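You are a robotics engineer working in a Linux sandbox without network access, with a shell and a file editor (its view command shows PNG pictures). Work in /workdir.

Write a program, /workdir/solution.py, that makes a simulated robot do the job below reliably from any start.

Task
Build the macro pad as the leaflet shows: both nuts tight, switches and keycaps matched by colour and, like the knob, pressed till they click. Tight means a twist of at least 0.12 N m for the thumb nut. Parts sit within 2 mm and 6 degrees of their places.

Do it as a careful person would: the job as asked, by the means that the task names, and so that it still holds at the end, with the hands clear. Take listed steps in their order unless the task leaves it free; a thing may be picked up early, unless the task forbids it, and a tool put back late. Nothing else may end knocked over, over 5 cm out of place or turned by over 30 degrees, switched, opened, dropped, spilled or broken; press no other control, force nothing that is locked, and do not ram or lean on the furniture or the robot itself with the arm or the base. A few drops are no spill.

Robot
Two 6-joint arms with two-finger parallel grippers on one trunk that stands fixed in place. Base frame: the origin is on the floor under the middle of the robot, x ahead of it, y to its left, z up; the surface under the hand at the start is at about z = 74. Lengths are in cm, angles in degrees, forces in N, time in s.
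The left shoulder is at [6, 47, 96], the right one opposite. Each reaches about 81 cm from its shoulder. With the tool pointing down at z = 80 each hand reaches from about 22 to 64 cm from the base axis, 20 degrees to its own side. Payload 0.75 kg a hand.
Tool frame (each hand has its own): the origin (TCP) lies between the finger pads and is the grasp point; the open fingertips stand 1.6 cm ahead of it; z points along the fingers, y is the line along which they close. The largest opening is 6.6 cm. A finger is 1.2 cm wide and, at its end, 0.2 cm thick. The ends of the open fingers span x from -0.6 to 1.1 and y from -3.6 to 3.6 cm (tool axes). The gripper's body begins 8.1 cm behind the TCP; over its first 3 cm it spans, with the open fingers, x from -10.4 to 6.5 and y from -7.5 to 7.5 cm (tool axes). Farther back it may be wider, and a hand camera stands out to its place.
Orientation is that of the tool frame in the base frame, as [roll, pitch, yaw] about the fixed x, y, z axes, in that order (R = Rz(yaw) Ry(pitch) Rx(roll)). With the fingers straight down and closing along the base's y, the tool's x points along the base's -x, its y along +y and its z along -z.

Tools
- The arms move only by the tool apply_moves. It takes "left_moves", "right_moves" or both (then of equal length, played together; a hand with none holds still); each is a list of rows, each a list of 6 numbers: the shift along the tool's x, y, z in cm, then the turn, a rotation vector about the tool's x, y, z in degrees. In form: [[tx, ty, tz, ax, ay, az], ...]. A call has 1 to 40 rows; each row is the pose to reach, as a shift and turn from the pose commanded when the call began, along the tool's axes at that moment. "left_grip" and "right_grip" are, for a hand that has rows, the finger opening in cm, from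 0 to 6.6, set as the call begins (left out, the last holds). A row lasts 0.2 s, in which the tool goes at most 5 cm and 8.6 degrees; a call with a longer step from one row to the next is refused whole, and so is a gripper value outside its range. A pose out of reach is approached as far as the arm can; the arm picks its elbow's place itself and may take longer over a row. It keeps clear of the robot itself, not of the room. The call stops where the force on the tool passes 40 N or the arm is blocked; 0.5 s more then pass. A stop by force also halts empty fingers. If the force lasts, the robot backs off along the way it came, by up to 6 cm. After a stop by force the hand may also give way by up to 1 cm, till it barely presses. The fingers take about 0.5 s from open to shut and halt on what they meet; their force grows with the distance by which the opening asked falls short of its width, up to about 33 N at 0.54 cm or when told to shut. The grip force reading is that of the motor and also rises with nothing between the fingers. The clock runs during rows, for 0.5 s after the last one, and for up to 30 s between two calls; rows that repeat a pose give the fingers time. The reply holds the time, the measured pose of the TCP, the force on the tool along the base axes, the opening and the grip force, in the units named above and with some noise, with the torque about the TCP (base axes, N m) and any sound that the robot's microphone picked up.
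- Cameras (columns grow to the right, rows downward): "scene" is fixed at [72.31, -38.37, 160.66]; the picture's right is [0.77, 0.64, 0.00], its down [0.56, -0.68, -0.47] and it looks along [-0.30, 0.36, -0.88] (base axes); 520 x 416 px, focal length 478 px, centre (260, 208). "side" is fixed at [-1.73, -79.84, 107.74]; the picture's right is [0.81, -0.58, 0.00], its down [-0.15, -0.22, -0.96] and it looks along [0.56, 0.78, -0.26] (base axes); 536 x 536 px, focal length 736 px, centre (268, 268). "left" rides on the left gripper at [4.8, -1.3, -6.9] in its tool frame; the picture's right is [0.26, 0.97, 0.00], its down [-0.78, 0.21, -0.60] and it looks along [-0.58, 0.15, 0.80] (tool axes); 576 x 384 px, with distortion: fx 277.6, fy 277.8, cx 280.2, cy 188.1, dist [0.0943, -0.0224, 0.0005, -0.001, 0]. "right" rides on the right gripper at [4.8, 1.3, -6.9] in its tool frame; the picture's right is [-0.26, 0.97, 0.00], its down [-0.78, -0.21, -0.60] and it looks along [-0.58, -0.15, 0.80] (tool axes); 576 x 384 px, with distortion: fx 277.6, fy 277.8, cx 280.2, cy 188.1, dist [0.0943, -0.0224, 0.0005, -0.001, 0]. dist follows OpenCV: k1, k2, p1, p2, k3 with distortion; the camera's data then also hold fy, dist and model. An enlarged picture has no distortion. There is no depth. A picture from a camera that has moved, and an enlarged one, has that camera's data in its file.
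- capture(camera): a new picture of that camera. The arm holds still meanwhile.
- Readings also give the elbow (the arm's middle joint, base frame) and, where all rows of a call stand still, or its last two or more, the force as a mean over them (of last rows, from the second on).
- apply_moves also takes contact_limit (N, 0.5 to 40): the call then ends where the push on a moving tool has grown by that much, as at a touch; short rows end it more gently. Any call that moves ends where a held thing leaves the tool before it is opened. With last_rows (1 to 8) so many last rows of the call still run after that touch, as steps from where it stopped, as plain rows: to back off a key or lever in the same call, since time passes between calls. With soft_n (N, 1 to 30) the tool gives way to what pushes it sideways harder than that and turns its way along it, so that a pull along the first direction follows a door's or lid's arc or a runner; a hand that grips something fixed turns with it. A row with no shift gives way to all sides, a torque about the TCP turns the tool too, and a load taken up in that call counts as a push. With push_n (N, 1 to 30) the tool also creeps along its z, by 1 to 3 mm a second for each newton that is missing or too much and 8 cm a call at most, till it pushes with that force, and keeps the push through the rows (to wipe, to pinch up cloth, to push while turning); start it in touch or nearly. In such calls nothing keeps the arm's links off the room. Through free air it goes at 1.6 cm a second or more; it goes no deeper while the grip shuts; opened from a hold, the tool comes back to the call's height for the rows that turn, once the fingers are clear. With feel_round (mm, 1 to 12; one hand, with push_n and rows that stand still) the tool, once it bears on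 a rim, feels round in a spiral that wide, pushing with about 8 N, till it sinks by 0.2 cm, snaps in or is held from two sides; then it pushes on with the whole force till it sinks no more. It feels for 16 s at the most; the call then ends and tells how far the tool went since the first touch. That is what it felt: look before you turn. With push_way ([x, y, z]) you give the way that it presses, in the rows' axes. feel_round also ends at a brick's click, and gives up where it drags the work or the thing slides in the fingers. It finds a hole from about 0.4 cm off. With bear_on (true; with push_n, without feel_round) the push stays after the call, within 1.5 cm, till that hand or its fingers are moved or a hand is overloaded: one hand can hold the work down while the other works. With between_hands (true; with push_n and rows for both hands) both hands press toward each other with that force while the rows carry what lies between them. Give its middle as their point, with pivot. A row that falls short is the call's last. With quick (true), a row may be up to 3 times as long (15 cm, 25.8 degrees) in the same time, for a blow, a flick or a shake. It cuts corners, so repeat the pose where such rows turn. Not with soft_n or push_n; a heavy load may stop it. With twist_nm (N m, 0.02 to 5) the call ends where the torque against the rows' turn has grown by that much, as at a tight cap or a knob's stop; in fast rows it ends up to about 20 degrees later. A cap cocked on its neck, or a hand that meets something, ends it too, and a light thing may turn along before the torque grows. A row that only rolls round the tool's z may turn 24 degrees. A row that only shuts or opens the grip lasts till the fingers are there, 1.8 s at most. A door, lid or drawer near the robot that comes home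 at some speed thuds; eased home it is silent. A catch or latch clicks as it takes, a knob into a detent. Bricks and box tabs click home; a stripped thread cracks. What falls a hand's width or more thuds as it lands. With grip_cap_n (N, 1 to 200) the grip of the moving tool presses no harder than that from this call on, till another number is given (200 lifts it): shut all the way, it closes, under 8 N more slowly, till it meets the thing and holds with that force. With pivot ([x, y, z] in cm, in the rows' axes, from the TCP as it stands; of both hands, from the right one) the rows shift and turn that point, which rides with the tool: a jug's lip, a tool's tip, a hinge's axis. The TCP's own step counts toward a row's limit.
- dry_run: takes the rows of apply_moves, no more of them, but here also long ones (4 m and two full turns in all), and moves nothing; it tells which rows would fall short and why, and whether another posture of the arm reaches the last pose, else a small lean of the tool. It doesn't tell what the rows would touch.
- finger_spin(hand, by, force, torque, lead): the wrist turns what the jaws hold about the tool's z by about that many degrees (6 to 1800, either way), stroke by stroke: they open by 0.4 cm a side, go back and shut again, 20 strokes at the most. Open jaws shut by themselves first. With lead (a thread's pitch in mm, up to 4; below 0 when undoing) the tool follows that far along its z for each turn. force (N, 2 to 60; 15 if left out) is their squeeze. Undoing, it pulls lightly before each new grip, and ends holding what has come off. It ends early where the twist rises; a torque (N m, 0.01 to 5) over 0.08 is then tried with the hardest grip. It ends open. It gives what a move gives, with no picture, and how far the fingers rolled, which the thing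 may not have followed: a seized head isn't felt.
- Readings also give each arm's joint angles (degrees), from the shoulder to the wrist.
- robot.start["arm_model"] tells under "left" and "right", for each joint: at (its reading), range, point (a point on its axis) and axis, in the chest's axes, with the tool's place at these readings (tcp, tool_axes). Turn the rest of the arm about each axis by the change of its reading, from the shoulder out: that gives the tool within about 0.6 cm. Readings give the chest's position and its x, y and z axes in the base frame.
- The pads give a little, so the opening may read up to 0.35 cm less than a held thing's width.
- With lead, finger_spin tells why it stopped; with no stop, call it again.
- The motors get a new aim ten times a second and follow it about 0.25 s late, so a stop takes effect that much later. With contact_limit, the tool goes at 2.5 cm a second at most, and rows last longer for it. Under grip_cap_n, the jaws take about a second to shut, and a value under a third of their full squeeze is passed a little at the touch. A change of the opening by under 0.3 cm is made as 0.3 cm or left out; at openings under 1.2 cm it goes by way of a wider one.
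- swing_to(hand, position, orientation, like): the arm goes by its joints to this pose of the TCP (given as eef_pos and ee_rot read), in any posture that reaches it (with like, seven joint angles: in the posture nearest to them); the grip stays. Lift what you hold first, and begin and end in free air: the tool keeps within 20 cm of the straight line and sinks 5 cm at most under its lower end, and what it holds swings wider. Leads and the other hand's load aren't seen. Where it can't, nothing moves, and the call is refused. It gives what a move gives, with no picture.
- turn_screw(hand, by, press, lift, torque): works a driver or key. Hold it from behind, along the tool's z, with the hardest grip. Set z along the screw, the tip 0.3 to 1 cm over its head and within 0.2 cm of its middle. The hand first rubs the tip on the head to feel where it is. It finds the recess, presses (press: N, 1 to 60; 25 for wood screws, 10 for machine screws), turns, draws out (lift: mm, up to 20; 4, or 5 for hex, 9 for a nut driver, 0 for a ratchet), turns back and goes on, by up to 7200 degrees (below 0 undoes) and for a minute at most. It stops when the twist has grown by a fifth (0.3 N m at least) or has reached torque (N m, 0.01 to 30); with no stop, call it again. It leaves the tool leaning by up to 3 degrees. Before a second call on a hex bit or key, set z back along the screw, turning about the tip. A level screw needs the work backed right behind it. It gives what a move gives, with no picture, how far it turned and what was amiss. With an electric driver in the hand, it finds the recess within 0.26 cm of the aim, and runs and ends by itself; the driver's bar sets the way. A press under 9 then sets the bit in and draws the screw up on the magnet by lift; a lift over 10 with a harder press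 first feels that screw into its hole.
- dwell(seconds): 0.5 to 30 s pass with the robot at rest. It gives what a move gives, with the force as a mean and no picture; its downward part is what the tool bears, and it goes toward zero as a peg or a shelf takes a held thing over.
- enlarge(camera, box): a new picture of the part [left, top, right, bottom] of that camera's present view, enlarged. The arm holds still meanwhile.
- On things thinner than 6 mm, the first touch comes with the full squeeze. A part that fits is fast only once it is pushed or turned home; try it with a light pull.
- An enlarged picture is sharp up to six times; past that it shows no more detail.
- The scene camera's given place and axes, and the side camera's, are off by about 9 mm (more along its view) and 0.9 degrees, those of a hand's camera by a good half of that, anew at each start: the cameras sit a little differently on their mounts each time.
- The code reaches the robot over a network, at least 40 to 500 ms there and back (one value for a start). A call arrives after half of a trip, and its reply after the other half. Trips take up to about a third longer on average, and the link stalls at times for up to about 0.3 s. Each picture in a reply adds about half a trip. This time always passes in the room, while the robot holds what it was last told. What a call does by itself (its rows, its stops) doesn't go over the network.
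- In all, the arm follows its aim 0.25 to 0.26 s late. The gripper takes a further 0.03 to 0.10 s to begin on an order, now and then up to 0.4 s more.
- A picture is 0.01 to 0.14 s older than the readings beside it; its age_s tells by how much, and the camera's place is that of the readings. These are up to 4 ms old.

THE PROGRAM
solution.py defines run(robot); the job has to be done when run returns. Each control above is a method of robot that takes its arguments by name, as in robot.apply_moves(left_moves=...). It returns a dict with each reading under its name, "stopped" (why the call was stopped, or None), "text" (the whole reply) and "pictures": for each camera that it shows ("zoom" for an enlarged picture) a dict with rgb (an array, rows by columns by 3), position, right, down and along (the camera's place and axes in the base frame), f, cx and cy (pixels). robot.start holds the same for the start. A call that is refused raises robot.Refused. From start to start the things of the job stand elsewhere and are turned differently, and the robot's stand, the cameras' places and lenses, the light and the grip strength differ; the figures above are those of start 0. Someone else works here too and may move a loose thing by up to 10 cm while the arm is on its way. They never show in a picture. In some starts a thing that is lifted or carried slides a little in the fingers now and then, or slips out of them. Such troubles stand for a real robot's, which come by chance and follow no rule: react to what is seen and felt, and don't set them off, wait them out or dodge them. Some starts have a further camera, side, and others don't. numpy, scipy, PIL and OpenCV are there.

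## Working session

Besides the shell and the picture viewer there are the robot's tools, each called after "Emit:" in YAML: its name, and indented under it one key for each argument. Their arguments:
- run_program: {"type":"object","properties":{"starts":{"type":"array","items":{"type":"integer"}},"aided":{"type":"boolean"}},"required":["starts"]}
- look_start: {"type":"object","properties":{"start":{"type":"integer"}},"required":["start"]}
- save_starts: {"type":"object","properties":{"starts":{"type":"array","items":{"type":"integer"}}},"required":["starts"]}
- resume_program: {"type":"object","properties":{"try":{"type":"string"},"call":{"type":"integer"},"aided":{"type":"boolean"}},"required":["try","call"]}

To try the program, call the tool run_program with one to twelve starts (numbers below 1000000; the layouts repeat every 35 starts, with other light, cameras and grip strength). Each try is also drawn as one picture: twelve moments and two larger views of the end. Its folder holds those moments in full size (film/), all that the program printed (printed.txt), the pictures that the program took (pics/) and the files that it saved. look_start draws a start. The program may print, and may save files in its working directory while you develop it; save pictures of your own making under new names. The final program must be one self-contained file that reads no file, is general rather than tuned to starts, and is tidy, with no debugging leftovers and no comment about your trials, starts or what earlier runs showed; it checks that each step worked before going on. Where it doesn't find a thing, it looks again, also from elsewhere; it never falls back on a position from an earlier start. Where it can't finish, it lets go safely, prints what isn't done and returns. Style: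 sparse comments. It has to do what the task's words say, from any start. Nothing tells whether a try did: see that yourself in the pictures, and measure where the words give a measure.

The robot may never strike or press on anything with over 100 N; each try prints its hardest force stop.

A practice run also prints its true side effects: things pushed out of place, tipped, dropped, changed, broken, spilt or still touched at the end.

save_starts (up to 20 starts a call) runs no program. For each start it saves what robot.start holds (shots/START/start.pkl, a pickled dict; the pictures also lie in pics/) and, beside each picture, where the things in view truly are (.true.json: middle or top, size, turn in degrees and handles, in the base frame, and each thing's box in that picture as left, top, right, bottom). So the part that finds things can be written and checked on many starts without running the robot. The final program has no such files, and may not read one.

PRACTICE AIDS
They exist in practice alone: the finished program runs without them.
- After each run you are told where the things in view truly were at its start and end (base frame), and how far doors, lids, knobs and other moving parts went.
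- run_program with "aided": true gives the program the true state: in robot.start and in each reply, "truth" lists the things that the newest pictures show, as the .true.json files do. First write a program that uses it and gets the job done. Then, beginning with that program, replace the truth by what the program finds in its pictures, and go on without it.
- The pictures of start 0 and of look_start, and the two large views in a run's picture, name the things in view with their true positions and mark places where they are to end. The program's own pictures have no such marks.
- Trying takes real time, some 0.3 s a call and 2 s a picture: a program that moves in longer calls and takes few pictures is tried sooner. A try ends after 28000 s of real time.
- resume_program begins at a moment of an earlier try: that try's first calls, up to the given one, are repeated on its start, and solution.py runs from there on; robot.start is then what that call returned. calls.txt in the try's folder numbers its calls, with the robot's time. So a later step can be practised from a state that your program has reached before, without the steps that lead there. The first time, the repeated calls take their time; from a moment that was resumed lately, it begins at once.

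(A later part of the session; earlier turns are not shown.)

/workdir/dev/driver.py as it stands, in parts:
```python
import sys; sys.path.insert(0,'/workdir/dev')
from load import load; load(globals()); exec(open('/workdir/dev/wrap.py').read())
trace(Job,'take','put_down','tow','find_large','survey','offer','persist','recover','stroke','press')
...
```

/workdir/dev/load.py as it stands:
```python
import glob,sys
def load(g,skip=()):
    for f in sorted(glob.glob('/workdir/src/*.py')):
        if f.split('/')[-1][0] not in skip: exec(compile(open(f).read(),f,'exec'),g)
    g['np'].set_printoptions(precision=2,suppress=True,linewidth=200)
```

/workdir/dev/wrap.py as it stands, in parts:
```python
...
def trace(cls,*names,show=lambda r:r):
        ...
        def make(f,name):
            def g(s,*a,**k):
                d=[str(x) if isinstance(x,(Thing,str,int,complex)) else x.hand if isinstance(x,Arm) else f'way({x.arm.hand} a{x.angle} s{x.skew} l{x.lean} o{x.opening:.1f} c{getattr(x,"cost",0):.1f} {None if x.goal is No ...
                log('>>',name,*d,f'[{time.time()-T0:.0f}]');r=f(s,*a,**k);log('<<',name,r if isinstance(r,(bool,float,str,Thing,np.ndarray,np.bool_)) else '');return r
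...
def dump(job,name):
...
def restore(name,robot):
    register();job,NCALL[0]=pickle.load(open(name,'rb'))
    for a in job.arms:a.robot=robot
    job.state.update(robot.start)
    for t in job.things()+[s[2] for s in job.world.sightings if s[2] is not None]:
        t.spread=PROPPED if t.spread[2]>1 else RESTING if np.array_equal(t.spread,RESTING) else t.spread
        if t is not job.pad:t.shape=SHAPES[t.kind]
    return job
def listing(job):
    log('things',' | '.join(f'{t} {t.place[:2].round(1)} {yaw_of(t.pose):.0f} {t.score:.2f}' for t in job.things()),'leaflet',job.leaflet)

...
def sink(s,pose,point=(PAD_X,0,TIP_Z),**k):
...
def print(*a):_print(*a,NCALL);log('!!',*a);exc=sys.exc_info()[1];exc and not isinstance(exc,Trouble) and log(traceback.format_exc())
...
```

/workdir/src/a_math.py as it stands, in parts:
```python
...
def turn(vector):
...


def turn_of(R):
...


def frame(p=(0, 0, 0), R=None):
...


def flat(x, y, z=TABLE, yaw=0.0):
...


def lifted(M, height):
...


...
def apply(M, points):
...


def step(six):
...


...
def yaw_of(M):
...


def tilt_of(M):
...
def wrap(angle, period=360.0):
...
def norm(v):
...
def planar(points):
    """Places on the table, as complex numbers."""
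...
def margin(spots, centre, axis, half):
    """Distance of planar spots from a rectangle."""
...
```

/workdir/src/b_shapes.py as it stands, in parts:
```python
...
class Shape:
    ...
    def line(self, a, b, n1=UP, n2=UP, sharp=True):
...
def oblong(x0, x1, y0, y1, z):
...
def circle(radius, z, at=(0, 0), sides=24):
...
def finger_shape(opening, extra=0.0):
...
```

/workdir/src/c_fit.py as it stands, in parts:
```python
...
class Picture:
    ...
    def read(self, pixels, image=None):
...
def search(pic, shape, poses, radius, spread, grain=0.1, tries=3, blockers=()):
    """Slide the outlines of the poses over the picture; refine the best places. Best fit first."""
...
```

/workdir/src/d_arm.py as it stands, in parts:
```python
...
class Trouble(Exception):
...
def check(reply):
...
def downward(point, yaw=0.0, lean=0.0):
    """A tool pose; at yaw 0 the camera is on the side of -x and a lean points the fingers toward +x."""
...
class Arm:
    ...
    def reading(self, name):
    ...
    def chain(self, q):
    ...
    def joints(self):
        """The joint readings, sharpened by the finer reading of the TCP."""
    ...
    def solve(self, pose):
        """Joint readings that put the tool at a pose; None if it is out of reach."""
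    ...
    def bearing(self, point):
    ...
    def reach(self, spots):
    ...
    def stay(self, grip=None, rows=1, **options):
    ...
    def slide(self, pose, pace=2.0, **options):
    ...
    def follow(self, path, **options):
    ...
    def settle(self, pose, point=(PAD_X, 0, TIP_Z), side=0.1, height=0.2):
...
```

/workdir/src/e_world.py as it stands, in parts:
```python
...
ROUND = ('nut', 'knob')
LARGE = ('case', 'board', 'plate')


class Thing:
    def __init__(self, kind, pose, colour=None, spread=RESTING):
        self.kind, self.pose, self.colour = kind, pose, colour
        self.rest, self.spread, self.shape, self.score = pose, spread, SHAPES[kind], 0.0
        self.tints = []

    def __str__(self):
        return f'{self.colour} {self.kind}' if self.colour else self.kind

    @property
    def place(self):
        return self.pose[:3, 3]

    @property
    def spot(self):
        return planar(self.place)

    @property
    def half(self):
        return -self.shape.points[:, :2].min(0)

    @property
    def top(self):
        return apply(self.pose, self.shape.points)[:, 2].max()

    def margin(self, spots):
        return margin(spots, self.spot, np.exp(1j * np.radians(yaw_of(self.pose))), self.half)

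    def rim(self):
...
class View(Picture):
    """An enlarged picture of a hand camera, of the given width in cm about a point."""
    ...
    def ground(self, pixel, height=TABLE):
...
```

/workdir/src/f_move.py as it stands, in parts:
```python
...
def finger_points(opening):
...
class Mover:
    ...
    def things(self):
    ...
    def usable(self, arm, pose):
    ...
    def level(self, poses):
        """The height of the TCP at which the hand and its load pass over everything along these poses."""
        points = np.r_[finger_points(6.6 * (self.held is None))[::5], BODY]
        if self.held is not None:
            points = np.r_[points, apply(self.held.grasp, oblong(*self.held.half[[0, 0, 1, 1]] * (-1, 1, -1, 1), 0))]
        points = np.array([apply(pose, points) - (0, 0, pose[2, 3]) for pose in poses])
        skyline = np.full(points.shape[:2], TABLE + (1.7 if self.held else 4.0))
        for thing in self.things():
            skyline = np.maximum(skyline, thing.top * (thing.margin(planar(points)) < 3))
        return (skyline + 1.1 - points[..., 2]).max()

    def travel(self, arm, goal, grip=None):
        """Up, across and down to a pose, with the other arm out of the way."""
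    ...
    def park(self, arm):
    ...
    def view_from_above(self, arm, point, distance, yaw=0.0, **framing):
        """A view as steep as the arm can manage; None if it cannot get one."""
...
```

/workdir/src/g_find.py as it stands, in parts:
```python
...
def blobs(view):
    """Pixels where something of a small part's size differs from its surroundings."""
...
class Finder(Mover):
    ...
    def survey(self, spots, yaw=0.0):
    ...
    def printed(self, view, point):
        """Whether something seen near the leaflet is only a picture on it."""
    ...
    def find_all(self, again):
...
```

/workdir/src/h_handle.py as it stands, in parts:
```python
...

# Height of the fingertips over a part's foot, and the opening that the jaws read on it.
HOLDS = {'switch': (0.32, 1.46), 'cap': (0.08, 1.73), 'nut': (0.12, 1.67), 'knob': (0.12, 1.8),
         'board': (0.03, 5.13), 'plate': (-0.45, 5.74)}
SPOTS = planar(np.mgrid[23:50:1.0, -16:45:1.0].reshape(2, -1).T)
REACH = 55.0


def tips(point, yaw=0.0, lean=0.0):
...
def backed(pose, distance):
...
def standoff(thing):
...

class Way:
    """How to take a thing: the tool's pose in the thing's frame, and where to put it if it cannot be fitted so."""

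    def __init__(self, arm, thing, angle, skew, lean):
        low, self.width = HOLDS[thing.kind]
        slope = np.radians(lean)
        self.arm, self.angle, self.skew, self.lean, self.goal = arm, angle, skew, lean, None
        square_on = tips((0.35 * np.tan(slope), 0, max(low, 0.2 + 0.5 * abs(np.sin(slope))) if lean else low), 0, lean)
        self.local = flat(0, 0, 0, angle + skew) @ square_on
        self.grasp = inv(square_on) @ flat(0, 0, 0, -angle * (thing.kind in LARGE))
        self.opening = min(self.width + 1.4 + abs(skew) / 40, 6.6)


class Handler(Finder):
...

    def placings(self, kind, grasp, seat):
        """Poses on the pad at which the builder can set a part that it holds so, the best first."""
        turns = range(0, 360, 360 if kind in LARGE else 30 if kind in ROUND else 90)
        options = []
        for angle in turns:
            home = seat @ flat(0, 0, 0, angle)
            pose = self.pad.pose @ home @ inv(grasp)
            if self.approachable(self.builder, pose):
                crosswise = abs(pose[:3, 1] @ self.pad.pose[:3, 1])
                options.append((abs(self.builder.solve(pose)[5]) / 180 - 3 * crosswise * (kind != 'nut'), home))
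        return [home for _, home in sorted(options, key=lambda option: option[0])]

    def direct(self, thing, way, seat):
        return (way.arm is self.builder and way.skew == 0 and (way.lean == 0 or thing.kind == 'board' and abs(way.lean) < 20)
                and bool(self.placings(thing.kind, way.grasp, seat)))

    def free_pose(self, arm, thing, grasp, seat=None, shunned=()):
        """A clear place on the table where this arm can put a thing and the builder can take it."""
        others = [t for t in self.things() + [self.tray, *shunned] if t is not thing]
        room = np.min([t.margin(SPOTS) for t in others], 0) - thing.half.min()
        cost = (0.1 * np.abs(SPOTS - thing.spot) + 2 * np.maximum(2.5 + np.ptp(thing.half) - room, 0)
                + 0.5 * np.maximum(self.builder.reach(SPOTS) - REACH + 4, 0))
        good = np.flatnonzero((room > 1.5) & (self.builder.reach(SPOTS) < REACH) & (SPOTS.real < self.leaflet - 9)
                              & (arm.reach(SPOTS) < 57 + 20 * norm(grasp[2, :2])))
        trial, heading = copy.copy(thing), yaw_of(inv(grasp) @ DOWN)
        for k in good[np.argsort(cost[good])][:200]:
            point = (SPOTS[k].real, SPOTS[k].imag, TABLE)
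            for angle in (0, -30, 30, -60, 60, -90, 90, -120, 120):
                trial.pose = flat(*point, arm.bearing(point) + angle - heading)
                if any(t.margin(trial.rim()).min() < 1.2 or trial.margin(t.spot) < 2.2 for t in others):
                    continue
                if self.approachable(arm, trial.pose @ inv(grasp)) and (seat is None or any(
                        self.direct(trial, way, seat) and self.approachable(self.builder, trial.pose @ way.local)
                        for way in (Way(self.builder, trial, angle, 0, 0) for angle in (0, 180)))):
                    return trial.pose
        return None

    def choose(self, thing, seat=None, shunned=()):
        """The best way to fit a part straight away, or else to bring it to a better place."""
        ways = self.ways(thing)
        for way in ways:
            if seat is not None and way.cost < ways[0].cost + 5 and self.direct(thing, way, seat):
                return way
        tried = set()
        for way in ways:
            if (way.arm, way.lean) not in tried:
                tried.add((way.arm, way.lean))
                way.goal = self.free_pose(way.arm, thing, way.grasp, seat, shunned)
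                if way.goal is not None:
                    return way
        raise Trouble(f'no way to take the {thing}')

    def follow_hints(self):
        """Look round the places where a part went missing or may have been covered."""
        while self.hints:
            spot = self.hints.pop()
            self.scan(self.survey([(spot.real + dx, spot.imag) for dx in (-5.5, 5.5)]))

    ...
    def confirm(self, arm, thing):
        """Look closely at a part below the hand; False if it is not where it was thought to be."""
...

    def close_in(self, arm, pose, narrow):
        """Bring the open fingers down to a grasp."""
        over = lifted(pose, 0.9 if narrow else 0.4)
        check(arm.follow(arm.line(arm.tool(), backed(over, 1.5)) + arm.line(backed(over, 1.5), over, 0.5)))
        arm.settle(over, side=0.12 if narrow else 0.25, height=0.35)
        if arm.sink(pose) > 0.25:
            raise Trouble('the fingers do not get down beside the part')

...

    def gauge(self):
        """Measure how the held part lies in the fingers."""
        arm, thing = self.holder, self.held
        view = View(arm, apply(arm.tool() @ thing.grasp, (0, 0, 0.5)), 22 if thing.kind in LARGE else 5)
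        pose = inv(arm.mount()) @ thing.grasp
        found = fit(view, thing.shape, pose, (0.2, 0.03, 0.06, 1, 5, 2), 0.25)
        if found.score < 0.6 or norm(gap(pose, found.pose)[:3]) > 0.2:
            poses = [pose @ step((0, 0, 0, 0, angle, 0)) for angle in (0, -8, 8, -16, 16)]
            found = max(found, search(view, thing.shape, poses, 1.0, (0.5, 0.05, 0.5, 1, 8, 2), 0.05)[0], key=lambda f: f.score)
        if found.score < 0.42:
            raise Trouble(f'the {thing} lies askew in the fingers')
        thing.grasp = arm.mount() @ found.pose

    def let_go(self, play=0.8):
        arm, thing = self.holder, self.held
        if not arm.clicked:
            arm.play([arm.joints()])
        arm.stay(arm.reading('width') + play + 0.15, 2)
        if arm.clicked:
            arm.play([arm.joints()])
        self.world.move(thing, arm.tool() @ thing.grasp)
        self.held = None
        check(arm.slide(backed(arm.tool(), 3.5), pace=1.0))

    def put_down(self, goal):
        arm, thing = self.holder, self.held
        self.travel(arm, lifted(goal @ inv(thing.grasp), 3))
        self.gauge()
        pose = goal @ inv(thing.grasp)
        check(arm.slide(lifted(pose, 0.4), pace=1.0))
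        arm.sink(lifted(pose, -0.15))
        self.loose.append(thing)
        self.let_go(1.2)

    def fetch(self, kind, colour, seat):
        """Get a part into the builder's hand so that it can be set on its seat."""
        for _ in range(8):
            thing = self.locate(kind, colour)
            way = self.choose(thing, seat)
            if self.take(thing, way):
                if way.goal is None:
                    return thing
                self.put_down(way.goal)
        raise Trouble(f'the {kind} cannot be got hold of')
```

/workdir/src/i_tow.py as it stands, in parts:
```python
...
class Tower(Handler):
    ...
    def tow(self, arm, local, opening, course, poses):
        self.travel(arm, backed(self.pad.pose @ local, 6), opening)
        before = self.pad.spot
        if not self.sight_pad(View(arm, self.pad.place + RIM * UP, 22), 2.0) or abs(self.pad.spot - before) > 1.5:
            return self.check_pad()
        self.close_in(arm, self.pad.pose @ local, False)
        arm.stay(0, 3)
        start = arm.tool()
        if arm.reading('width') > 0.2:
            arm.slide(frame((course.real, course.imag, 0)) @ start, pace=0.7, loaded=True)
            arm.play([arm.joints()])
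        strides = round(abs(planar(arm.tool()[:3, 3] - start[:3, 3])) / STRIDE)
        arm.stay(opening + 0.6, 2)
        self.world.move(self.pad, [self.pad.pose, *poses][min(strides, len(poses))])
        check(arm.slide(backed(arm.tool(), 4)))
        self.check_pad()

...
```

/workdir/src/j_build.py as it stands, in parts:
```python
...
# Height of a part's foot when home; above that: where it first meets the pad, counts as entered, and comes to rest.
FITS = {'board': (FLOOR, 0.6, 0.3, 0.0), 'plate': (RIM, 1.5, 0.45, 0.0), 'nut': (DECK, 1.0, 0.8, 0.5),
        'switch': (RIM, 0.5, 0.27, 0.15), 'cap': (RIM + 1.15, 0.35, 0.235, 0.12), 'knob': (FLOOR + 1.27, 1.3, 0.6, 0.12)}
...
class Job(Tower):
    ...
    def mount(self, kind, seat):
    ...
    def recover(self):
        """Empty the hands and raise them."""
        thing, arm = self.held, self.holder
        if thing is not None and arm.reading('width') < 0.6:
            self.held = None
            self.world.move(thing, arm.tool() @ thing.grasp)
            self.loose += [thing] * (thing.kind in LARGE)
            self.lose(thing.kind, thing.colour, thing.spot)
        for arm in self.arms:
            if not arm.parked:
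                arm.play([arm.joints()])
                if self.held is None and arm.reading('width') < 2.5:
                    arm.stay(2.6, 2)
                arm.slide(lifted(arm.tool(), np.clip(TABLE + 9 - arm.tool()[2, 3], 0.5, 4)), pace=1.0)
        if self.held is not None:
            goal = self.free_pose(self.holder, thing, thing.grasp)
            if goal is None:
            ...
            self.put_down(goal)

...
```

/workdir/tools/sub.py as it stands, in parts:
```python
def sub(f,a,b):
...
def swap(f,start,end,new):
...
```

```bash
cd /workdir && PYTHONPATH=tools python - <<'E'
from sub import *
sub('j_build',"'nut': (DECK, 1.0, 0.8, 0.5)","'nut': (DECK, 1.0, 0.7, 0.5)")
sub('e',"""        self.tints = []
""","""        self.tints, self.failures = [], []
""")
sub('e',"""    @property
    def spot(self):
        return planar(self.place)
""","""    @property
    def middle(self):
        return apply(self.pose, MIDDLE)

    @property
    def spot(self):
        return planar(self.middle if self.tipped else self.place)

    @property
    def tipped(self):
        return tilt_of(self.pose) > 30 and self.kind not in LARGE
""")
sub('e',"""    @property
    def top(self):
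        return apply(self.pose, self.shape.points)[:, 2].max()
""","""    @property
    def heights(self):
        return apply(self.pose, self.shape.points)[:, 2]
""")
sub('e',"LARGE = ('case', 'board', 'plate')\n","LARGE = ('case', 'board', 'plate')\nMIDDLE = 0.6 * UP\n")
sub('f',"thing.top *","thing.heights.max() *")
swap('h',"# Height of the fingertips","SPOTS =","""# Height of the fingertips over a part's foot, and the opening that the jaws read on it.
HOLDS = {'switch': (0.1, 1.46), 'cap': (0.08, 1.73), 'nut': (0.1, 1.67), 'knob': (0.12, 1.8),
         'board': (0.03, 5.13), 'plate': (-0.45, 5.74)}
SWITCH_FITTING_HOLD = 0.32
LEANS = (-30, 47)
""")
swap('h',"class Way:","    def placings(","""def bottom(thing, grasp):
    \"\"\"The points of a held part and of the fingertips, in the part's frame.\"\"\"
    return np.r_[thing.shape.points, apply(inv(grasp), finger_points(HOLDS[thing.kind][1]))]


def landing(thing, grasp):
    \"\"\"A held part's pose on the table at z = 0: as near to upright as the hand can lean.\"\"\"
    lean = np.degrees(np.arctan2(grasp[2, 0], -grasp[2, 2]))
    left = wrap(lean - np.clip(wrap(lean - 8) + 8, *LEANS))
    if abs(left) < 1:
        return np.eye(4)
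    pose = frame(R=turn(grasp[1, :3] * left)) @ frame(-MIDDLE)
    return lifted(pose, -apply(pose, bottom(thing, grasp))[:, 2].min())


class Way:
    \"\"\"How to take a thing: the tool's pose in the thing's frame, and where to put it if it cannot be fitted so.\"\"\"

    def __init__(self, arm, thing, angle, lean=0, skew=0, shift=0):
        self.arm, self.angle, self.lean, self.goal = arm, angle, lean, None
        self.plain = not skew and not shift and arm.hand == 'left' and abs(lean) <= 15 * (thing.kind == 'board')
        self.low, self.width = HOLDS[thing.kind]
        self.low = SWITCH_FITTING_HOLD if self.plain and thing.kind == 'switch' else max(self.low, min(TABLE - thing.place[2], 0))
        self.opening = min(self.width + 1.4 + abs(skew) / 40, 6.6)
        self.cost = abs(skew) / 6 + abs(shift) / 2
        square_on, turned = tips(MIDDLE + (shift, 0, 0), 0, lean), flat(0, 0, 0, angle + skew)
        over_ground = (lifted(thing.pose, -thing.heights.min()) if thing.tipped else np.eye(4)) @ turned @ square_on
        spare = apply(over_ground, finger_points(self.opening))[:, 2].min() - self.low
        square_on = backed(square_on, -min(spare / max(-over_ground[2, 2], 0.3), 0.5 if thing.tipped else 9))
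        self.local = turned @ square_on
        self.grasp = inv(square_on) @ flat(0, 0, 0, -angle * (thing.kind in LARGE))
        self.slant = tilt_of(over_ground @ DOWN)


class Handler(Finder):
    def approachable(self, arm, pose, distance=4.5):
        return all(self.usable(arm, p) for p in (pose, backed(pose, distance), lifted(pose, 4)))

    def options(self, thing):
        \"\"\"Angle of the jaws about the part's axis, lean about their line, skew to its sides and shift along them.\"\"\"
        if thing.kind in LARGE:
            return itertools.product((0, 180), (0, 14, -14, 28, -28), (0,), (0, 2, -2, 3.8, -3.8)[:5 if thing.kind == 'board' else 3])
        angles = np.arange(0, 360, 15 if thing.kind in ROUND else 90)
        if not thing.tipped:
            return itertools.product(angles, (0, 14, 28, 42), (0,) if thing.kind in ROUND else (0, -12, 12, -24, 24), (0,))
        slopes = np.abs([(thing.pose @ flat(0, 0, 0, angle))[2, 1] for angle in angles])
        return itertools.product(angles[slopes < slopes.min() + 0.2], range(-180, 180, 6), (0,), (0,))

    def ways(self, thing):
        \"\"\"All ways to take a thing, the best first.\"\"\"
        ways = []
        for arm, option in itertools.product(self.arms, self.options(thing)):
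            way = Way(arm, thing, *option)
            pose = thing.pose @ way.local
            if arm.reach(thing.spot) < 76 and way.slant < 55 and self.approachable(arm, pose, standoff(thing)):
                room = min(self.room(backed(pose, d), way.opening, thing) for d in (0, 1.5))
                if room < 0.3 and thing.kind not in LARGE:
                    way.opening -= 0.6
                    room = min(self.room(backed(pose, d), way.opening, thing) for d in (0, 1.5)) - 0.15
                failed = sum(who is arm and norm(turn_of(inv(before) @ pose)) < 13 for who, before in thing.failures)
                way.cost += (way.slant / (50 if thing.tipped else 14) + tilt_of(landing(thing, way.grasp)) / 8 + 6 * failed
                             + abs(arm.solve(pose)[5]) / 90 + max(0.8 - room, 0) + 30 * max(0.15 - room, 0))
                ways.append(way)
        return sorted(ways, key=lambda way: way.cost)

""")
swap('h',"    def direct(","    def follow_hints(","""    def direct(self, thing, way, seat):
        return way.plain and bool(self.placings(thing.kind, way.grasp, seat))

    def free_pose(self, arm, thing, grasp, seat=None, shunned=()):
        \"\"\"A clear place on the table where this arm can put a thing and the builder can take it.\"\"\"
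        others = [t for t in self.things() + [self.tray, *shunned] if t is not thing]
        lying = landing(thing, grasp)
        tool, wanted = lying @ inv(grasp), 2.5 + np.ptp(thing.half) + 2 * (tilt_of(lying) > 1)
        room = np.min([t.margin(SPOTS) for t in others], 0) - thing.half.min()
        cost = (0.1 * np.abs(SPOTS - thing.spot) + 2 * np.maximum(wanted - room, 0) + 0.3 * np.maximum(28 - SPOTS.real, 0)
                + 0.5 * np.maximum(self.builder.reach(SPOTS) - REACH + 4, 0))
        good = np.flatnonzero((room > 1.5) & (self.builder.reach(SPOTS) < REACH) & (SPOTS.real < self.leaflet - 9)
                              & (arm.reach(SPOTS) < 57 + 20 * norm(tool[:2, 2])))
        trial, heading = copy.copy(thing), yaw_of(tool @ DOWN)
        for k in good[np.argsort(cost[good])][:200]:
            point = (SPOTS[k].real, SPOTS[k].imag, TABLE)
            for angle in (0, -30, 30, -60, 60, -90, 90, -120, 120):
                trial.pose = flat(*point, arm.bearing(point) + angle - heading)
                if any(t.margin(trial.rim()).min() < 1.2 or trial.margin(t.spot) < 2.2 for t in others):
                    continue
                if self.approachable(arm, trial.pose @ tool) and self.room(trial.pose @ tool, 6.6, thing) > 0.4 and (
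                        seat is None or any(self.direct(trial, way, seat) and self.approachable(self.builder, trial.pose @ way.local)
                                            for way in (Way(self.builder, trial, angle) for angle in (0, 180)))):
                    return trial.pose
        return None

    def choose(self, thing, seat=None, shunned=()):
        \"\"\"The best way to fit a part straight away, or else to bring it to a better place.\"\"\"
        ways = self.ways(thing)
        for way in ways:
            if seat is not None and way.cost < ways[0].cost + 5 and self.direct(thing, way, seat):
                return way
        tried = set()
        for way in ways:
            if (way.arm, way.lean) not in tried:
                tried.add((way.arm, way.lean))
                way.goal = self.free_pose(way.arm, thing, way.grasp, seat, shunned)
                if way.goal is not None:
                    return way
        raise Trouble(f'no way to take the {thing}')

""")
swap('h',"    def close_in(","    def gauge(","""    def close_in(self, arm, pose, narrow=False, slack=0.25):
        \"\"\"Bring the open fingers down to a grasp.\"\"\"
        over = lifted(pose, 0.65 + slack if narrow else 0.4)
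        check(arm.follow(arm.line(arm.tool(), backed(over, 1.5)) + arm.line(backed(over, 1.5), over, 0.5)))
        arm.settle(over, side=0.12 if narrow else 0.25, height=0.35)
        if arm.sink(pose) > slack:
            raise Trouble('the fingers do not get down beside the part')

    def take(self, thing, way):
        arm = way.arm
        thing.failures.append((arm, thing.pose @ way.local))
        self.travel(arm, backed(thing.pose @ way.local, standoff(thing)), way.opening)
        if not self.confirm(arm, thing):
            thing.failures.pop()
            return False
        pose = thing.pose @ way.local
        self.close_in(arm, pose, thing.kind in LARGE, 0.35 - min(way.low, 0.1))
        arm.stay(0, 3)
        thing.grasp = way.grasp.copy()
        thing.grasp[::2, 3] = apply(inv(arm.tool()), thing.place)[::2]
        if abs(arm.reading('width') - way.width) > 0.22:
            arm.stay(way.opening, 2)
            arm.slide(backed(pose, 3))
            return False
        self.loose.remove(thing)
        self.held, self.holder, thing.failures = thing, arm, []
        check(arm.slide(lifted(arm.tool(), 3)))
        return True

""")
swap('h',"    def put_down(","    def fetch(","""    def put_down(self, goal):
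        arm, thing = self.holder, self.held
        lying = landing(thing, thing.grasp)
        self.travel(arm, lifted(goal @ lying @ inv(thing.grasp), 3))
        self.gauge()
        pose = goal @ lying @ inv(thing.grasp)
        pose = lifted(pose, TABLE - apply(goal @ lying, bottom(thing, thing.grasp))[:, 2].min())
        check(arm.slide(lifted(pose, 0.45), pace=1.0))
        arm.sink(lifted(pose, -0.15))
        self.loose.append(thing)
        if thing.kind not in LARGE:
            thing.rest, thing.spread = goal, RESTING if tilt_of(lying) < 45 else PROPPED
        self.let_go(1.2)

""")
swap('h',"    def gauge(","    def let_go(","""    def gauge(self):
        \"\"\"Measure how the held part lies in the fingers; False if that cannot be made out.\"\"\"
        arm, thing = self.holder, self.held
        view = View(arm, apply(arm.tool() @ thing.grasp, MIDDLE), 22 if thing.kind in LARGE else 5)
        pose = inv(arm.mount()) @ thing.grasp
        found = fit(view, thing.shape, pose, (0.2, 0.03, 0.06, 1, 5, 2), 0.25)
        if found.score < 0.6 or norm(gap(pose, found.pose)[:3]) > 0.2:
            poses = [pose @ step((0, 0, 0, 0, angle, 0)) for angle in (0, -8, 8, -16, 16)]
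            found = max(found, search(view, thing.shape, poses, 1.0, (0.5, 0.05, 0.5, 1, 8, 2), 0.05)[0], key=lambda f: f.score)
        if found.score > 0.42:
            thing.grasp = arm.mount() @ found.pose
        return found.score > 0.42

""")
sub('j_build',"""                self.gauge()
""","""                if not self.gauge():
                    raise Trouble(f'the {thing} lies askew in the fingers')
""")
sub('i_tow',"self.close_in(arm, self.pad.pose @ local, False)","self.close_in(arm, self.pad.pose @ local)")
sub('f',"""        if self.held is not None:
            points = np.r_[points, apply(self.held.grasp, oblong(*self.held.half[[0, 0, 1, 1]] * (-1, 1, -1, 1), 0))]""",
"""        if self.held is not None:
            points = np.r_[points, apply(self.held.grasp, self.held.shape.points)]""")
E
sed -i 's/a{x.angle} s{x.skew} l{x.lean}/a{x.angle} l{x.lean} sl{x.slant:.0f} p{x.plain:d}/' dev/wrap.py
cat > /tmp/t.py <<'E'
import sys;sys.path.insert(0,'/workdir/dev')
from load import load;load(globals())
class A:hand='left'
for kind in('switch','cap','plate'):
  t=Thing(kind,flat(0,0,TABLE+(1.3 if kind=='plate' else 0)))
  for lean in(0,14,42,60,-40,120,-120):
    w=Way(A,t,0,lean);L=landing(t,w.grasp)
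    print(kind,lean,'tip',apply(w.local,(PAD_X,0,TIP_Z)),'slant',round(w.slant),'landing tilt',round(tilt_of(L)),L[:3,3],'tool dir',(L@inv(w.grasp))[:3,2], 'cam x',apply(L@inv(w.grasp),(5,0,-7)))
w=Way(A,t,180,28);print(landing(t,w.grasp))
E
python /tmp/t.py
```

```text
switch 0 tip [0.   0.   0.32] slant 0 landing tilt 0 [0. 0. 0.] tool dir [ 0.  0. -1.] cam x [-4.64  0.    8.98]
switch 14 tip [0.09 0.   0.22] slant 14 landing tilt 0 [0. 0. 0.] tool dir [ 0.24  0.   -0.97] cam x [-6.5   0.    7.51]
switch 42 tip [0.15 0.   0.43] slant 42 landing tilt 0 [0. 0. 0.] tool dir [ 0.67  0.   -0.74] cam x [-9.1   0.    3.77]
switch 60 tip [0.12 0.   0.53] slant 60 landing tilt 13 [-0.13  0.    0.08] tool dir [ 0.73  0.   -0.68] cam x [-9.4   0.    3.09]
switch -40 tip [-0.15  0.    0.42] slant 40 landing tilt 10 [0.1  0.   0.04] tool dir [-0.5   0.   -0.87] cam x [ 0.2   0.   10.25]
switch 120 tip [-7.68  0.   -3.83] slant 120 landing tilt 73 [-0.57  0.    0.64] tool dir [ 0.73  0.   -0.68] cam x [-15.99   0.     9.38]
switch -120 tip [ 9.08  0.   -4.64] slant 120 landing tilt 90 [0.6  0.   0.78] tool dir [-0.5   0.   -0.87] cam x [ 5.56  0.   19.68]
cap 0 tip [0.   0.   0.08] slant 0 landing tilt 0 [0. 0. 0.] tool dir [ 0.  0. -1.] cam x [-4.64  0.    8.75]
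cap 14 tip [0.1 0.  0.2] slant 14 landing tilt 0 [0. 0. 0.] tool dir [ 0.24  0.   -0.97] cam x [-6.5   0.    7.49]
cap 42 tip [0.17 0.   0.41] slant 42 landing tilt 0 [0. 0. 0.] tool dir [ 0.67  0.   -0.74] cam x [-9.08  0.    3.75]
cap 60 tip [0.15 0.   0.51] slant 60 landing tilt 13 [-0.13  0.    0.16] tool dir [ 0.73  0.   -0.68] cam x [-9.37  0.    3.15]
cap -40 tip [-0.17  0.    0.4 ] slant 40 landing tilt 10 [0.1  0.   0.12] tool dir [-0.5   0.   -0.87] cam x [ 0.18  0.   10.31]
cap 120 tip [-7.62  0.   -3.8 ] slant 120 landing tilt 73 [-0.57  0.    0.85] tool dir [ 0.73  0.   -0.68] cam x [-15.94   0.     9.54]
cap -120 tip [ 9.02  0.   -4.61] slant 120 landing tilt 90 [0.6 0.  0.9] tool dir [-0.5   0.   -0.87] cam x [ 5.52  0.   19.75]
plate 0 tip [ 0.    0.   -0.45] slant 0 landing tilt 0 [0. 0. 0.] tool dir [ 0.  0. -1.] cam x [-4.64  0.    8.21]
plate 14 tip [ 0.23  0.   -0.33] slant 14 landing tilt 0 [0. 0. 0.] tool dir [ 0.24  0.   -0.97] cam x [-6.37  0.    6.96]
plate 42 tip [ 0.64  0.   -0.12] slant 42 landing tilt 0 [0. 0. 0.] tool dir [ 0.67  0.   -0.74] cam x [-8.6   0.    3.22]
plate 60 tip [ 1.07  0.   -0.02] slant 60 landing tilt 13 [-0.13  0.    1.65] tool dir [ 0.73  0.   -0.68] cam x [-8.6   0.    3.91]
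plate -40 tip [-0.61  0.   -0.13] slant 40 landing tilt 10 [0.1  0.   1.27] tool dir [-0.5   0.   -0.87] cam x [-0.16  0.   10.86]
plate 120 tip [-6.09  0.   -2.92] slant 120 landing tilt 73 [-0.57  0.    7.07] tool dir [ 0.73  0.   -0.68] cam x [-14.65   0.    14.56]
plate -120 tip [ 7.49  0.   -3.73] slant 120 landing tilt 90 [0.6 0.  7.4] tool dir [-0.5   0.   -0.87] cam x [ 4.64  0.   24.72]
[[1. 0. 0. 0.]
 [0. 1. 0. 0.]
 [0. 0. 1. 0.]
 [0. 0. 0. 1.]]
```

```bash
cd /workdir
python - <<'E'
s=open('/workdir/dev/wrap.py').read()
s=s.replace("        if t is not job.pad:t.shape=SHAPES[t.kind]\n","        if t is not job.pad:t.shape=SHAPES[t.kind]\n        t.__dict__.setdefault('failures',[])\n")
s+='''
def pack(v):return dict(rgb=v.rgb,f=v.f,cx=v.c[0]+.5,cy=v.c[1]+.5,hand=v.arm.hand,q=v.q,opening=v.opening)
def unpack(job,d):
    v=View.__new__(View);Picture.__init__(v,d);v.arm=job.arms[d['hand']=='right'];v.q=d['q'];v.opening=d['opening']
    v.blockers=[(finger_shape(v.opening,0.06),inv(v.arm.mount()))];return v
'''
open('/workdir/dev/wrap.py','w').write(s)
E
cat > dev/drops.py <<'E'
def scatter(job,rng,things,target=None):
    for t in things:
        try:
            if t not in job.loose:continue
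            way=job.choose(t,frame((0,0,RIM)) if target else None)
            if target and way.goal is not None:
                if job.take(t,way):job.put_down(way.goal)
                way=job.choose(t,frame((0,0,RIM)))
            if not job.take(t,way):continue
            arm=way.arm
            for _ in range(200):
                if target:p=apply(job.pad.pose,(rng.uniform(-5,5),rng.uniform(-2,2),rng.uniform(6.5,8)))
                else:
                    p=np.array([rng.uniform(27,48),rng.uniform(-25,35),TABLE+rng.uniform(3.5,7)])
                    if min(o.margin(planar(p)) for o in job.things()+[job.tray])<3.5:continue
                pose=tips(p,arm.bearing(p)+rng.uniform(-60,60),rng.choice([-35,-20,0,30,45,55]) if not target else rng.choice([-15,0,20]))
                if job.approachable(arm,pose):break
            else:continue
            job.travel(arm,pose);arm.stay(4,3);job.held=None
            job.loose.append(Thing(t.kind,flat(*p[:2]),t.colour));job.loose[-1].dropped=True
            arm.slide(lifted(arm.tool(),3))
        except Trouble as e:
            print('trouble',t,e);job.recover()
def collect(job,spots=None):
    views=job.survey(spots or SURVEYS[0]);pts=[]
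    for v in views:
        for px in blobs(v):
            p=v.ground(px,TABLE+.7)
            if any(t.kind in LARGE and t.margin(planar(p))<.2 for t in job.things()) or job.printed(v,p-(0,0,.7)) or p[1]<-38:continue
            if all(norm(p-o)>1.5 for o in pts):pts.append(p)
    close=[]
    for p in sorted(pts,key=lambda p:p[1]):
        arm=job.builder if p[1]>-1 else job.helper
        for yaw in(-40,40):
            v=job.view_from_above(arm,p,16,arm.bearing(p)+yaw,width=8)
            if v:close.append((p,pack(v)))
    return [pack(v) for v in views],close
E
cat > solution.py <<'E'
import sys; sys.path.insert(0,'/workdir/dev')
from load import load; load(globals()); exec(open('/workdir/dev/wrap.py').read()); exec(open('/workdir/dev/drops.py').read())
trace(Job,'take','put_down','recover')
def run(robot):
    job=Job(robot);rng=np.random.default_rng(int(robot.start['left_eef_pos'][0]*100))
    job.find_all(False);listing(job)
    out=[]
    for arm in job.arms:
        job.travel(arm,downward((32,np.sign(arm.shoulder[1])*8,90)))
        n=0
        while n<40:
            pose=tips((rng.uniform(17,27),rng.uniform(-30,45),TABLE+rng.choice([.3,4])),rng.uniform(-180,180),rng.choice([-30,0,14,28,45]))
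            if not job.usable(arm,pose):continue
            n+=1;q=arm.joints();st=arm.chain(q+sag(q)+arm.lag)[-1];q1=arm.solve(pose)
            rows=[gap(st,arm.chain(q+(q1-q)*s)[-1]).tolist() for s in(.25,.5,.75,1)]
            try:r=robot.dry_run(**{arm.hand+'_moves':rows})['text']
            except Exception as e:r='refused '+str(e)
            out.append((arm.hand,pose,q1,r))
    pickle.dump(out,open('dry.pkl','wb'))
    scatter(job,rng,[t for t in job.loose if t.kind not in LARGE])
    data=collect(job);dump(job,'job.pkl');pickle.dump(data,open('views.pkl','wb'))
    for a in job.arms:job.park(a)
    print('done')
E
```

```text
(no output)
```

Emit:
run_program:
  starts: [82,83,84,86]

```text
start 82: the program ran to its end; ended at 1078 s after 609 calls; force stops 1, the hardest at 40 N; side effects: none; picture: runs/036_start82/film.png
truly, at the start (base frame, cm): macro pad case middle [53.8, 10.6, 75.6], turned 90.0 degrees; circuit board middle [37.2, 24.4, 75.3], turned -135.0 degrees; switch plate middle [56.3, 28.5, 75.5], turned -90.0 degrees; thumb nut middle [47.1, 7.4, 74.5], turned 124.0 degrees; thumb nut middle [38.2, 6.8, 74.5], turned 93.0 degrees; pad switch middle [41.9, 9.0, 74.8], turned -131.0 degrees; pad switch middle [31.3, -5.1, 74.8], turned -96.0 degrees; pad switch middle [44.4, -8.5, 74.8], turned 69.0 degrees; pad switch middle [39.5, -22.5, 74.8], turned -38.0 degrees; pad switch middle [38.9, -1.5, 74.8], turned -156.0 degrees; pad switch middle [43.3, -13.5, 74.8], turned -103.0 degrees; pad switch middle [46.0, -20.5, 74.8], turned -144.0 degrees; pad keycap middle [51.7, -1.0, 74.6], turned -70.0 degrees; pad keycap middle [51.5, -7.1, 74.6], turned -104.0 degrees; pad keycap middle [54.8, -16.2, 74.6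], turned -125.0 degrees; pad keycap middle [60.9, -18.4, 74.6], turned -119.0 degrees
truly, at the end (base frame, cm): macro pad case middle [53.8, 10.6, 75.6], turned 90.0 degrees; circuit board middle [37.2, 24.4, 75.3], turned -135.0 degrees; switch plate middle [56.3, 28.5, 75.5], turned -90.0 degrees; thumb nut middle [47.1, 7.4, 74.5], turned 124.0 degrees; thumb nut middle [47.4, 2.8, 74.5], turned -8.0 degrees; pad switch middle [51.1, -8.3, 74.7], turned 103.0 degrees; pad switch middle [29.5, 5.0, 74.8], turned -99.0 degrees; pad switch middle [41.0, -24.3, 74.7], turned -138.0 degrees; pad switch middle [29.5, 24.0, 74.8], turned -173.0 degrees; pad switch middle [34.7, 17.2, 74.7], turned -130.0 degrees; pad switch middle [32.5, 7.5, 74.7], turned -38.0 degrees; pad switch middle [31.1, -24.8, 74.8], turned -144.0 degrees; pad keycap middle [38.9, -5.7, 74.6], turned -76.0 degrees; pad keycap middle [44.6, -19.0, 74.8], turned 83.0 degrees; pad keycap middle [46.2, -9.2, 74.6], turned -83.0 degrees; pad keycap middle [46.9, 5.4, 74.8], turned -110.0 degrees
trouble nut stopped in row 2 (left hand): the force on the tool passed its limit at 40 N (the readings are from after the stop); the commanded pose is now the measured one [306]
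done [529]

start 83: the program ran to its end; ended at 904 s after 523 calls; force stops 0; side effects: none; picture: runs/036_start83/film.png
truly, at the start (base frame, cm): macro pad case middle [52.6, 12.8, 75.6], turned -85.0 degrees; circuit board middle [38.4, 23.9, 75.3], turned -78.0 degrees; switch plate middle [54.0, 33.0, 75.5], turned -97.0 degrees; thumb nut middle [44.0, 11.3, 74.5], turned -20.0 degrees; thumb nut middle [32.4, 15.2, 74.5], turned -146.0 degrees; pad switch middle [36.6, 12.9, 74.8], turned -159.0 degrees; pad switch middle [41.2, -2.5, 74.8], turned -18.0 degrees; pad switch middle [40.6, -14.2, 74.8], turned -87.0 degrees; pad switch middle [37.8, -9.0, 74.8], turned -62.0 degrees; pad switch middle [35.9, 5.5, 74.8], turned -1.0 degrees; pad switch middle [41.0, 3.4, 74.8], turned 109.0 degrees; pad switch middle [46.6, -14.6, 74.8], turned -40.0 degrees; pad keycap middle [53.9, -0.7, 74.6], turned 152.0 degrees; pad keycap middle [53.2, -5.5, 74.6], turned -109.0 degrees; pad keycap middle [49.0, -0.7, 74.6], turned -116.0 degrees; pad keycap middle [55.6, -20.4, 74.6], turned -146.0 degrees
truly, at the end (base frame, cm): 
trouble pink cap no way to take the pink cap [220]
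done [443]

start 84: the program ran to its end; ended at 1328 s after 624 calls; force stops 0; side effects: none; picture: runs/036_start84/film.png
truly, at the start (base frame, cm): macro pad case middle [46.0, 13.3, 75.6], turned -88.0 degrees; circuit board middle [36.8, 39.6, 76.2], turned -107.0 degrees; switch plate middle [50.5, 37.7, 75.5], turned -92.0 degrees; thumb nut middle [38.6, 23.7, 74.5], turned 144.0 degrees; thumb nut middle [34.6, 13.4, 74.5], turned -116.0 degrees; pad switch middle [27.6, 10.8, 74.8], turned 132.0 degrees; pad switch middle [30.1, 3.1, 74.8], turned -26.0 degrees; pad switch middle [38.5, 4.6, 74.8], turned 167.0 degrees; pad switch middle [24.4, -11.8, 74.8], turned -12.0 degrees; pad switch middle [40.6, 0.0, 74.8], turned -9.0 degrees; pad switch middle [56.1, 1.1, 74.8], turned -78.0 degrees; pad switch middle [39.9, -6.6, 74.8], turned -85.0 degrees; pad keycap middle [56.8, 5.6, 74.6], turned -99.0 degrees; pad keycap middle [47.4, -4.1, 74.6], turned -61.0 degrees; pad keycap middle [53.4, -8.7, 74.6], turned -123.0 degrees; pad keycap middle [38.4, -14.6, 74.6], turned -92.0 degrees
truly, at the end (base frame, cm): 
done [544]

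start 86: the program ran to its end; ended at 1259 s after 617 calls; force stops 0; side effects: none; picture: runs/036_start86/film.png
truly, at the start (base frame, cm): macro pad case middle [43.8, 11.8, 75.6], turned -72.0 degrees; circuit board middle [37.6, 30.6, 76.3], turned 30.0 degrees; switch plate middle [49.6, 35.2, 75.5], turned -96.0 degrees; thumb nut middle [46.3, 24.4, 74.5], turned 32.0 degrees; thumb nut middle [30.0, 10.1, 74.5], turned -150.0 degrees; pad switch middle [31.9, -0.2, 74.8], turned -49.0 degrees; pad switch middle [37.5, -6.6, 74.8], turned 176.0 degrees; pad switch middle [42.6, -14.5, 74.8], turned 73.0 degrees; pad switch middle [38.2, -20.7, 74.8], turned -99.0 degrees; pad switch middle [40.7, -0.8, 74.8], turned -52.0 degrees; pad switch middle [36.9, -2.6, 74.8], turned -90.0 degrees; pad switch middle [43.3, -9.6, 74.8], turned -103.0 degrees; pad keycap middle [53.1, 12.6, 74.6], turned -134.0 degrees; pad keycap middle [45.3, -1.3, 74.6], turned 4.0 degrees; pad keycap middle [53.3, -9.3, 74.6], turned -123.0 degrees; pad keycap middle [49.3, -2.7, 74.6], turned 26.0 degrees
truly, at the end (base frame, cm): macro pad case middle [43.8, 11.8, 75.6], turned -72.0 degrees; circuit board middle [37.6, 30.7, 76.3], turned 30.0 degrees; switch plate middle [49.6, 35.2, 75.5], turned -96.0 degrees; thumb nut middle [27.1, 11.7, 74.5], turned 63.0 degrees; thumb nut middle [39.3, 27.4, 74.5], turned -135.0 degrees; pad switch middle [35.2, -12.6, 74.8], turned -77.0 degrees; pad switch middle [28.7, -20.4, 74.8], turned -141.0 degrees; pad switch middle [36.8, 2.5, 74.8], turned 20.0 degrees; pad switch middle [27.5, -3.3, 74.8], turned -64.0 degrees; pad switch middle [46.5, -9.7, 74.8], turned -61.0 degrees; pad switch middle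 [44.3, -14.1, 74.8], turned -44.0 degrees; pad switch middle [40.4, -21.9, 74.7], turned -95.0 degrees; pad keycap middle [24.6, 35.2, 74.6], turned -117.0 degrees; pad keycap middle [43.1, -11.5, 74.8], turned 57.0 degrees; pad keycap middle [25.9, 6.5, 74.8], turned -94.0 degrees; pad keycap middle [30.7, -5.6, 74.6], turned -117.0 degrees
done [537]
```

```bash
cd /workdir && grep -B22 -m1 "^!! trouble" runs/036_start82/log.txt | cut -c1-200; grep -h "^things" runs/036_start8[23]/log.txt; python - <<'E'
import pickle,numpy as np,glob,sys
sys.path.insert(0,'/workdir/dev')
from load import load;load(globals())
import collections
C=collections.Counter()
for f in sorted(glob.glob('runs/036_*/dry.pkl')):
    for h,p,q,r in pickle.load(open(f,'rb')):
        import re
        C[re.sub(r'[-\d.]+','#',r)[:260]]+=1
for k,v in C.most_common(12):print(v,repr(k))
E
```

```text
>> take orange cap way(right a0 l0 sl0 p0 o3.1 c0.4 [27.  1.]) [466]
291 565s l apply 27r -> [25.91, 38.83, 98.15] F[3.6, -1.3, 0.9] Tz-0.05 w3.96 g0.1 
292 571s r apply 26r grip=3.13 -> [45.5, -2.9, 80.01] F[-3.3, -3.5, 1.2] Tz-0.05 w3.15 g0.0 
293 571s r enlar camera=right box=[188, 47, 360, 161] 
      identify cap 0.86 175 [-0.05 -0.13 -0.05 -0.99 -0.2  -4.33] [ 0.36 -0.71]
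294 574s r apply 11r -> [45.55, -3.18, 75.81] F[0.0, 0.5, 0.8] Tz0.02 w3.15 g0.1 
295 575s r apply 2r -> [45.56, -3.27, 75.53] F[-4.5, -4.5, 1.0] Tz-0.01 w3.15 g0.1 
      sink 0.04 [ 0.07 -0.03 -0.04] [ 0.02 -0.32 -0.05]
296 577s r apply 3r grip=0.00 -> [45.61, -3.29, 75.53] F[-6.9, -8.4, 2.0] Tz0.04 w1.7 g33.1 
297 578s r apply 5r -> [45.56, -3.13, 78.36] F[3.5, 5.5, -3.1] Tz-0.01 w1.7 g32.8 
<< take True
298 584s r apply 25r -> [36.14, 1.37, 81.07] F[3.8, 4.4, -3.5] Tz0.04 w1.7 g32.9 
299 586s r apply 3r grip=4.00 -> [36.27, 1.32, 81.09] F[4.3, 4.6, -3.2] Tz0.08 w4.0 g0.1 
300 587s r apply 5r -> [36.18, 1.41, 84.0] F[4.2, 3.5, -3.1] Tz-0.08 w4.0 g0.1 
>> take nut way(left a315 l0 sl0 p1 o3.1 c0.2 [43. 12.]) [485]
301 594s r apply 31r -> [26.41, -40.61, 98.01] F[3.1, 0.9, 1.2] Tz0.05 w4.0 g0.1 
302 600s l apply 25r grip=3.07 -> [47.3, 6.87, 80.57] F[1.5, -1.2, 0.9] Tz0.06 w3.06 g0.1 
303 600s l enlar camera=left box=[189, 56, 352, 165] 
      identify nut 0.75 225 [ 0.    0.04  0.14 -0.33  0.36 -0.12] 
304 603s l apply 11r -> [47.22, 6.94, 77.73] F[-5.1, 4.8, 18.1] Tz-0.2 w3.06 g0.0 
305 604s l apply 2r -> [47.32, 6.81, 77.7] F[-6.6, 7.6, 26.2] Tz-0.27 w3.06 g0.1 
306 606s l apply 2r -> [47.35, 6.75, 77.77] F[-5.1, 4.0, 1.0] Tz0.0 w3.06 g0.0 stops so far: 1, the hardest at 40 N / stopped in row 2 (left hand): the force on the tool passed its limit at 40 N (the 
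!! trouble nut stopped in row 2 (left hand): the force on the tool passed its limit at 40 N (the readings are from after the stop); the commanded pose is now the measured one
things plate [56.  28.9] -90 0.00 | board [36.7 24.9] -135 0.00 | blue switch [ 39.4 -22.3] 51 0.75 | knob [ 48.6 -24.6] -0 0.79 | green cap [ 54.1 -23.1] 45 0.70 | red cap [ 60.9 -18. ] 61 0.87 | pink switch [44.3 -8.2] 70 0.74 | orange switch [ 45.9 -20.2] 37 0.82 | yellow cap [51.4 -6.8] 77 0.81 | blue cap [ 54.8 -15.8] 55 0.85 | purple switch [ 43.2 -13.2] -13 0.75 | red switch [31.1 -4.9] -6 0.70 | nut [37.9  7.2] -0 0.80 | yellow switch [38.8 -1.2] 24 0.76 | green switch [41.7  9.3] 49 0.74 | orange cap [45.4 -3.6] 85 0.89 | nut [46.8  7.7] -3 0.78 | purple cap [51.5 -0.6] 21 0.84 | pink cap [56.7 -2.1] 29 0.88 | case [53.6 10.9] 90 0.00 leaflet 61.5
things plate [54.1 32.9] -97 0.00 | board [38.3 23.8] -78 0.00 | knob [ 62.1 -13.7] -2 0.63 | green cap [62.  -9.6] 1 0.85 | orange switch [ 46.7 -14.6] 49 0.81 | red cap [ 55.6 -20.5] 34 0.82 | blue switch [37.9 -9.1] 28 0.80 | pink switch [ 40.7 -14.2] 3 0.78 | yellow switch [36.   5.4] -1 0.74 | purple switch [41.1  3.3] 19 0.67 | red switch [41.3 -2.6] 71 0.70 | blue cap [49.2 -0.8] 63 0.79 | yellow cap [53.3 -5.5] 70 0.82 | purple cap [54.  -0.8] 62 0.83 | orange cap [59.6  5.4] 47 0.76 | pink cap [61.2 -0.5] 72 0.78 | green switch [36.8 12.8] 21 0.71 | nut [44.2 11.2] -2 0.80 | nut [32.5 15.2] -5 0.78 | case [52.8 12.7] -85 0.00 leaflet 63.75
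164 'every row is in reach'
39 "left hand would fall short: row # (row #: the arm would meet the robot's body; short by # cm and # degrees; no clear posture reaches the last pose from here)"
27 "right hand would fall short: row # (row #: the arm would meet the robot's body; short by # cm and # degrees; no clear posture reaches the last pose from here)"
25 "right hand would fall short: row # (row #: the arm would meet the robot's body; short by # cm and # degrees; no clear posture reaches the last pose from here; it does with the tool turned by [#, #, #] degrees about the base axes)"
20 "left hand would fall short: row # (row #: the arm would meet the robot's body; short by # cm and # degrees; no clear posture reaches the last pose from here; it does with the tool turned by [#, #, #] degrees about the base axes)"
12 "right hand would fall short: row #, # (row #: the arm would meet the robot's body; short by # cm and # degrees; no clear posture reaches the last pose from here)"
9 'right hand would fall short: row # (row #: joint # at its end (# is at the shoulder); short by # cm and # degrees; another posture of the arm reaches the last pose)'
8 'left hand would fall short: row # (row #: joint # at its end (# is at the shoulder); short by # cm and # degrees; another posture of the arm reaches the last pose)'
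8 "left hand would fall short: row #, # (row #: the arm would meet the robot's body; short by # cm and # degrees; no clear posture reaches the last pose from here)"
7 "left hand would fall short: row # (row #: the arm would meet the robot's body; short by # cm and # degrees; another posture of the arm reaches the last pose)"
1 "right hand would fall short: row # (row #: the arm would meet the robot's body; short by # cm and # degrees; another posture of the arm reaches the last pose)"
```

```bash
cd /workdir && python - <<'E'
import pickle,numpy as np,glob,sys,re
sys.path.insert(0,'/workdir/dev')
from load import load;load(globals())
D=[]
for f in sorted(glob.glob('runs/036_*/dry.pkl')):
    for h,p,q,r in pickle.load(open(f,'rb')):
        if 'at its end' in r:continue
        bad='row 4' in r or ', 4' in r
        if 'robot' in r and not bad:continue
        m=re.search(r'short by ([\d.]+) cm',r)
        D.append((h,p,q,bad,float(m[1]) if m else 0))
pickle.dump(D,open('/tmp/dry.pkl','wb'))
im=np.full((700,1500,3),255,np.uint8)
pts=np.r_[BODY,[(0,0,-20)]]
for h,p,q,bad,s in D:
    P=apply(p,pts);k=P[:,0].argmin();x,y,z=P[k]
    c=(0,0,255) if bad else (0,160,0)
    cv2.circle(im,(int(60+(y+40)*9),int(350-(x-0)*12)),4,c,-1 if k<14 else 1)
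    cv2.circle(im,(int(1000+x*15),int(650-(z-74)*18)),4,c,-1 if k<14 else 1)
for x in range(0,30,5):
    cv2.line(im,(0,350-x*12),(950,350-x*12),(200,200,200));cv2.putText(im,str(x),(0,350-x*12),0,.4,0);cv2.line(im,(1000+x*15,0),(1000+x*15,700),(200,200,200));cv2.putText(im,str(x),(1000+x*15,690),0,.4,0)
for y in range(-40,60,10):cv2.putText(im,str(y),(60+(y+40)*9,400),0,.4,0)
for z in range(75,106,5):cv2.putText(im,str(z),(960,650-(z-74)*18),0,.4,0)
cv2.imwrite('view/m.png',im);print(len(D),sum(d[3] for d in D))
E
```

```text
303 139
```

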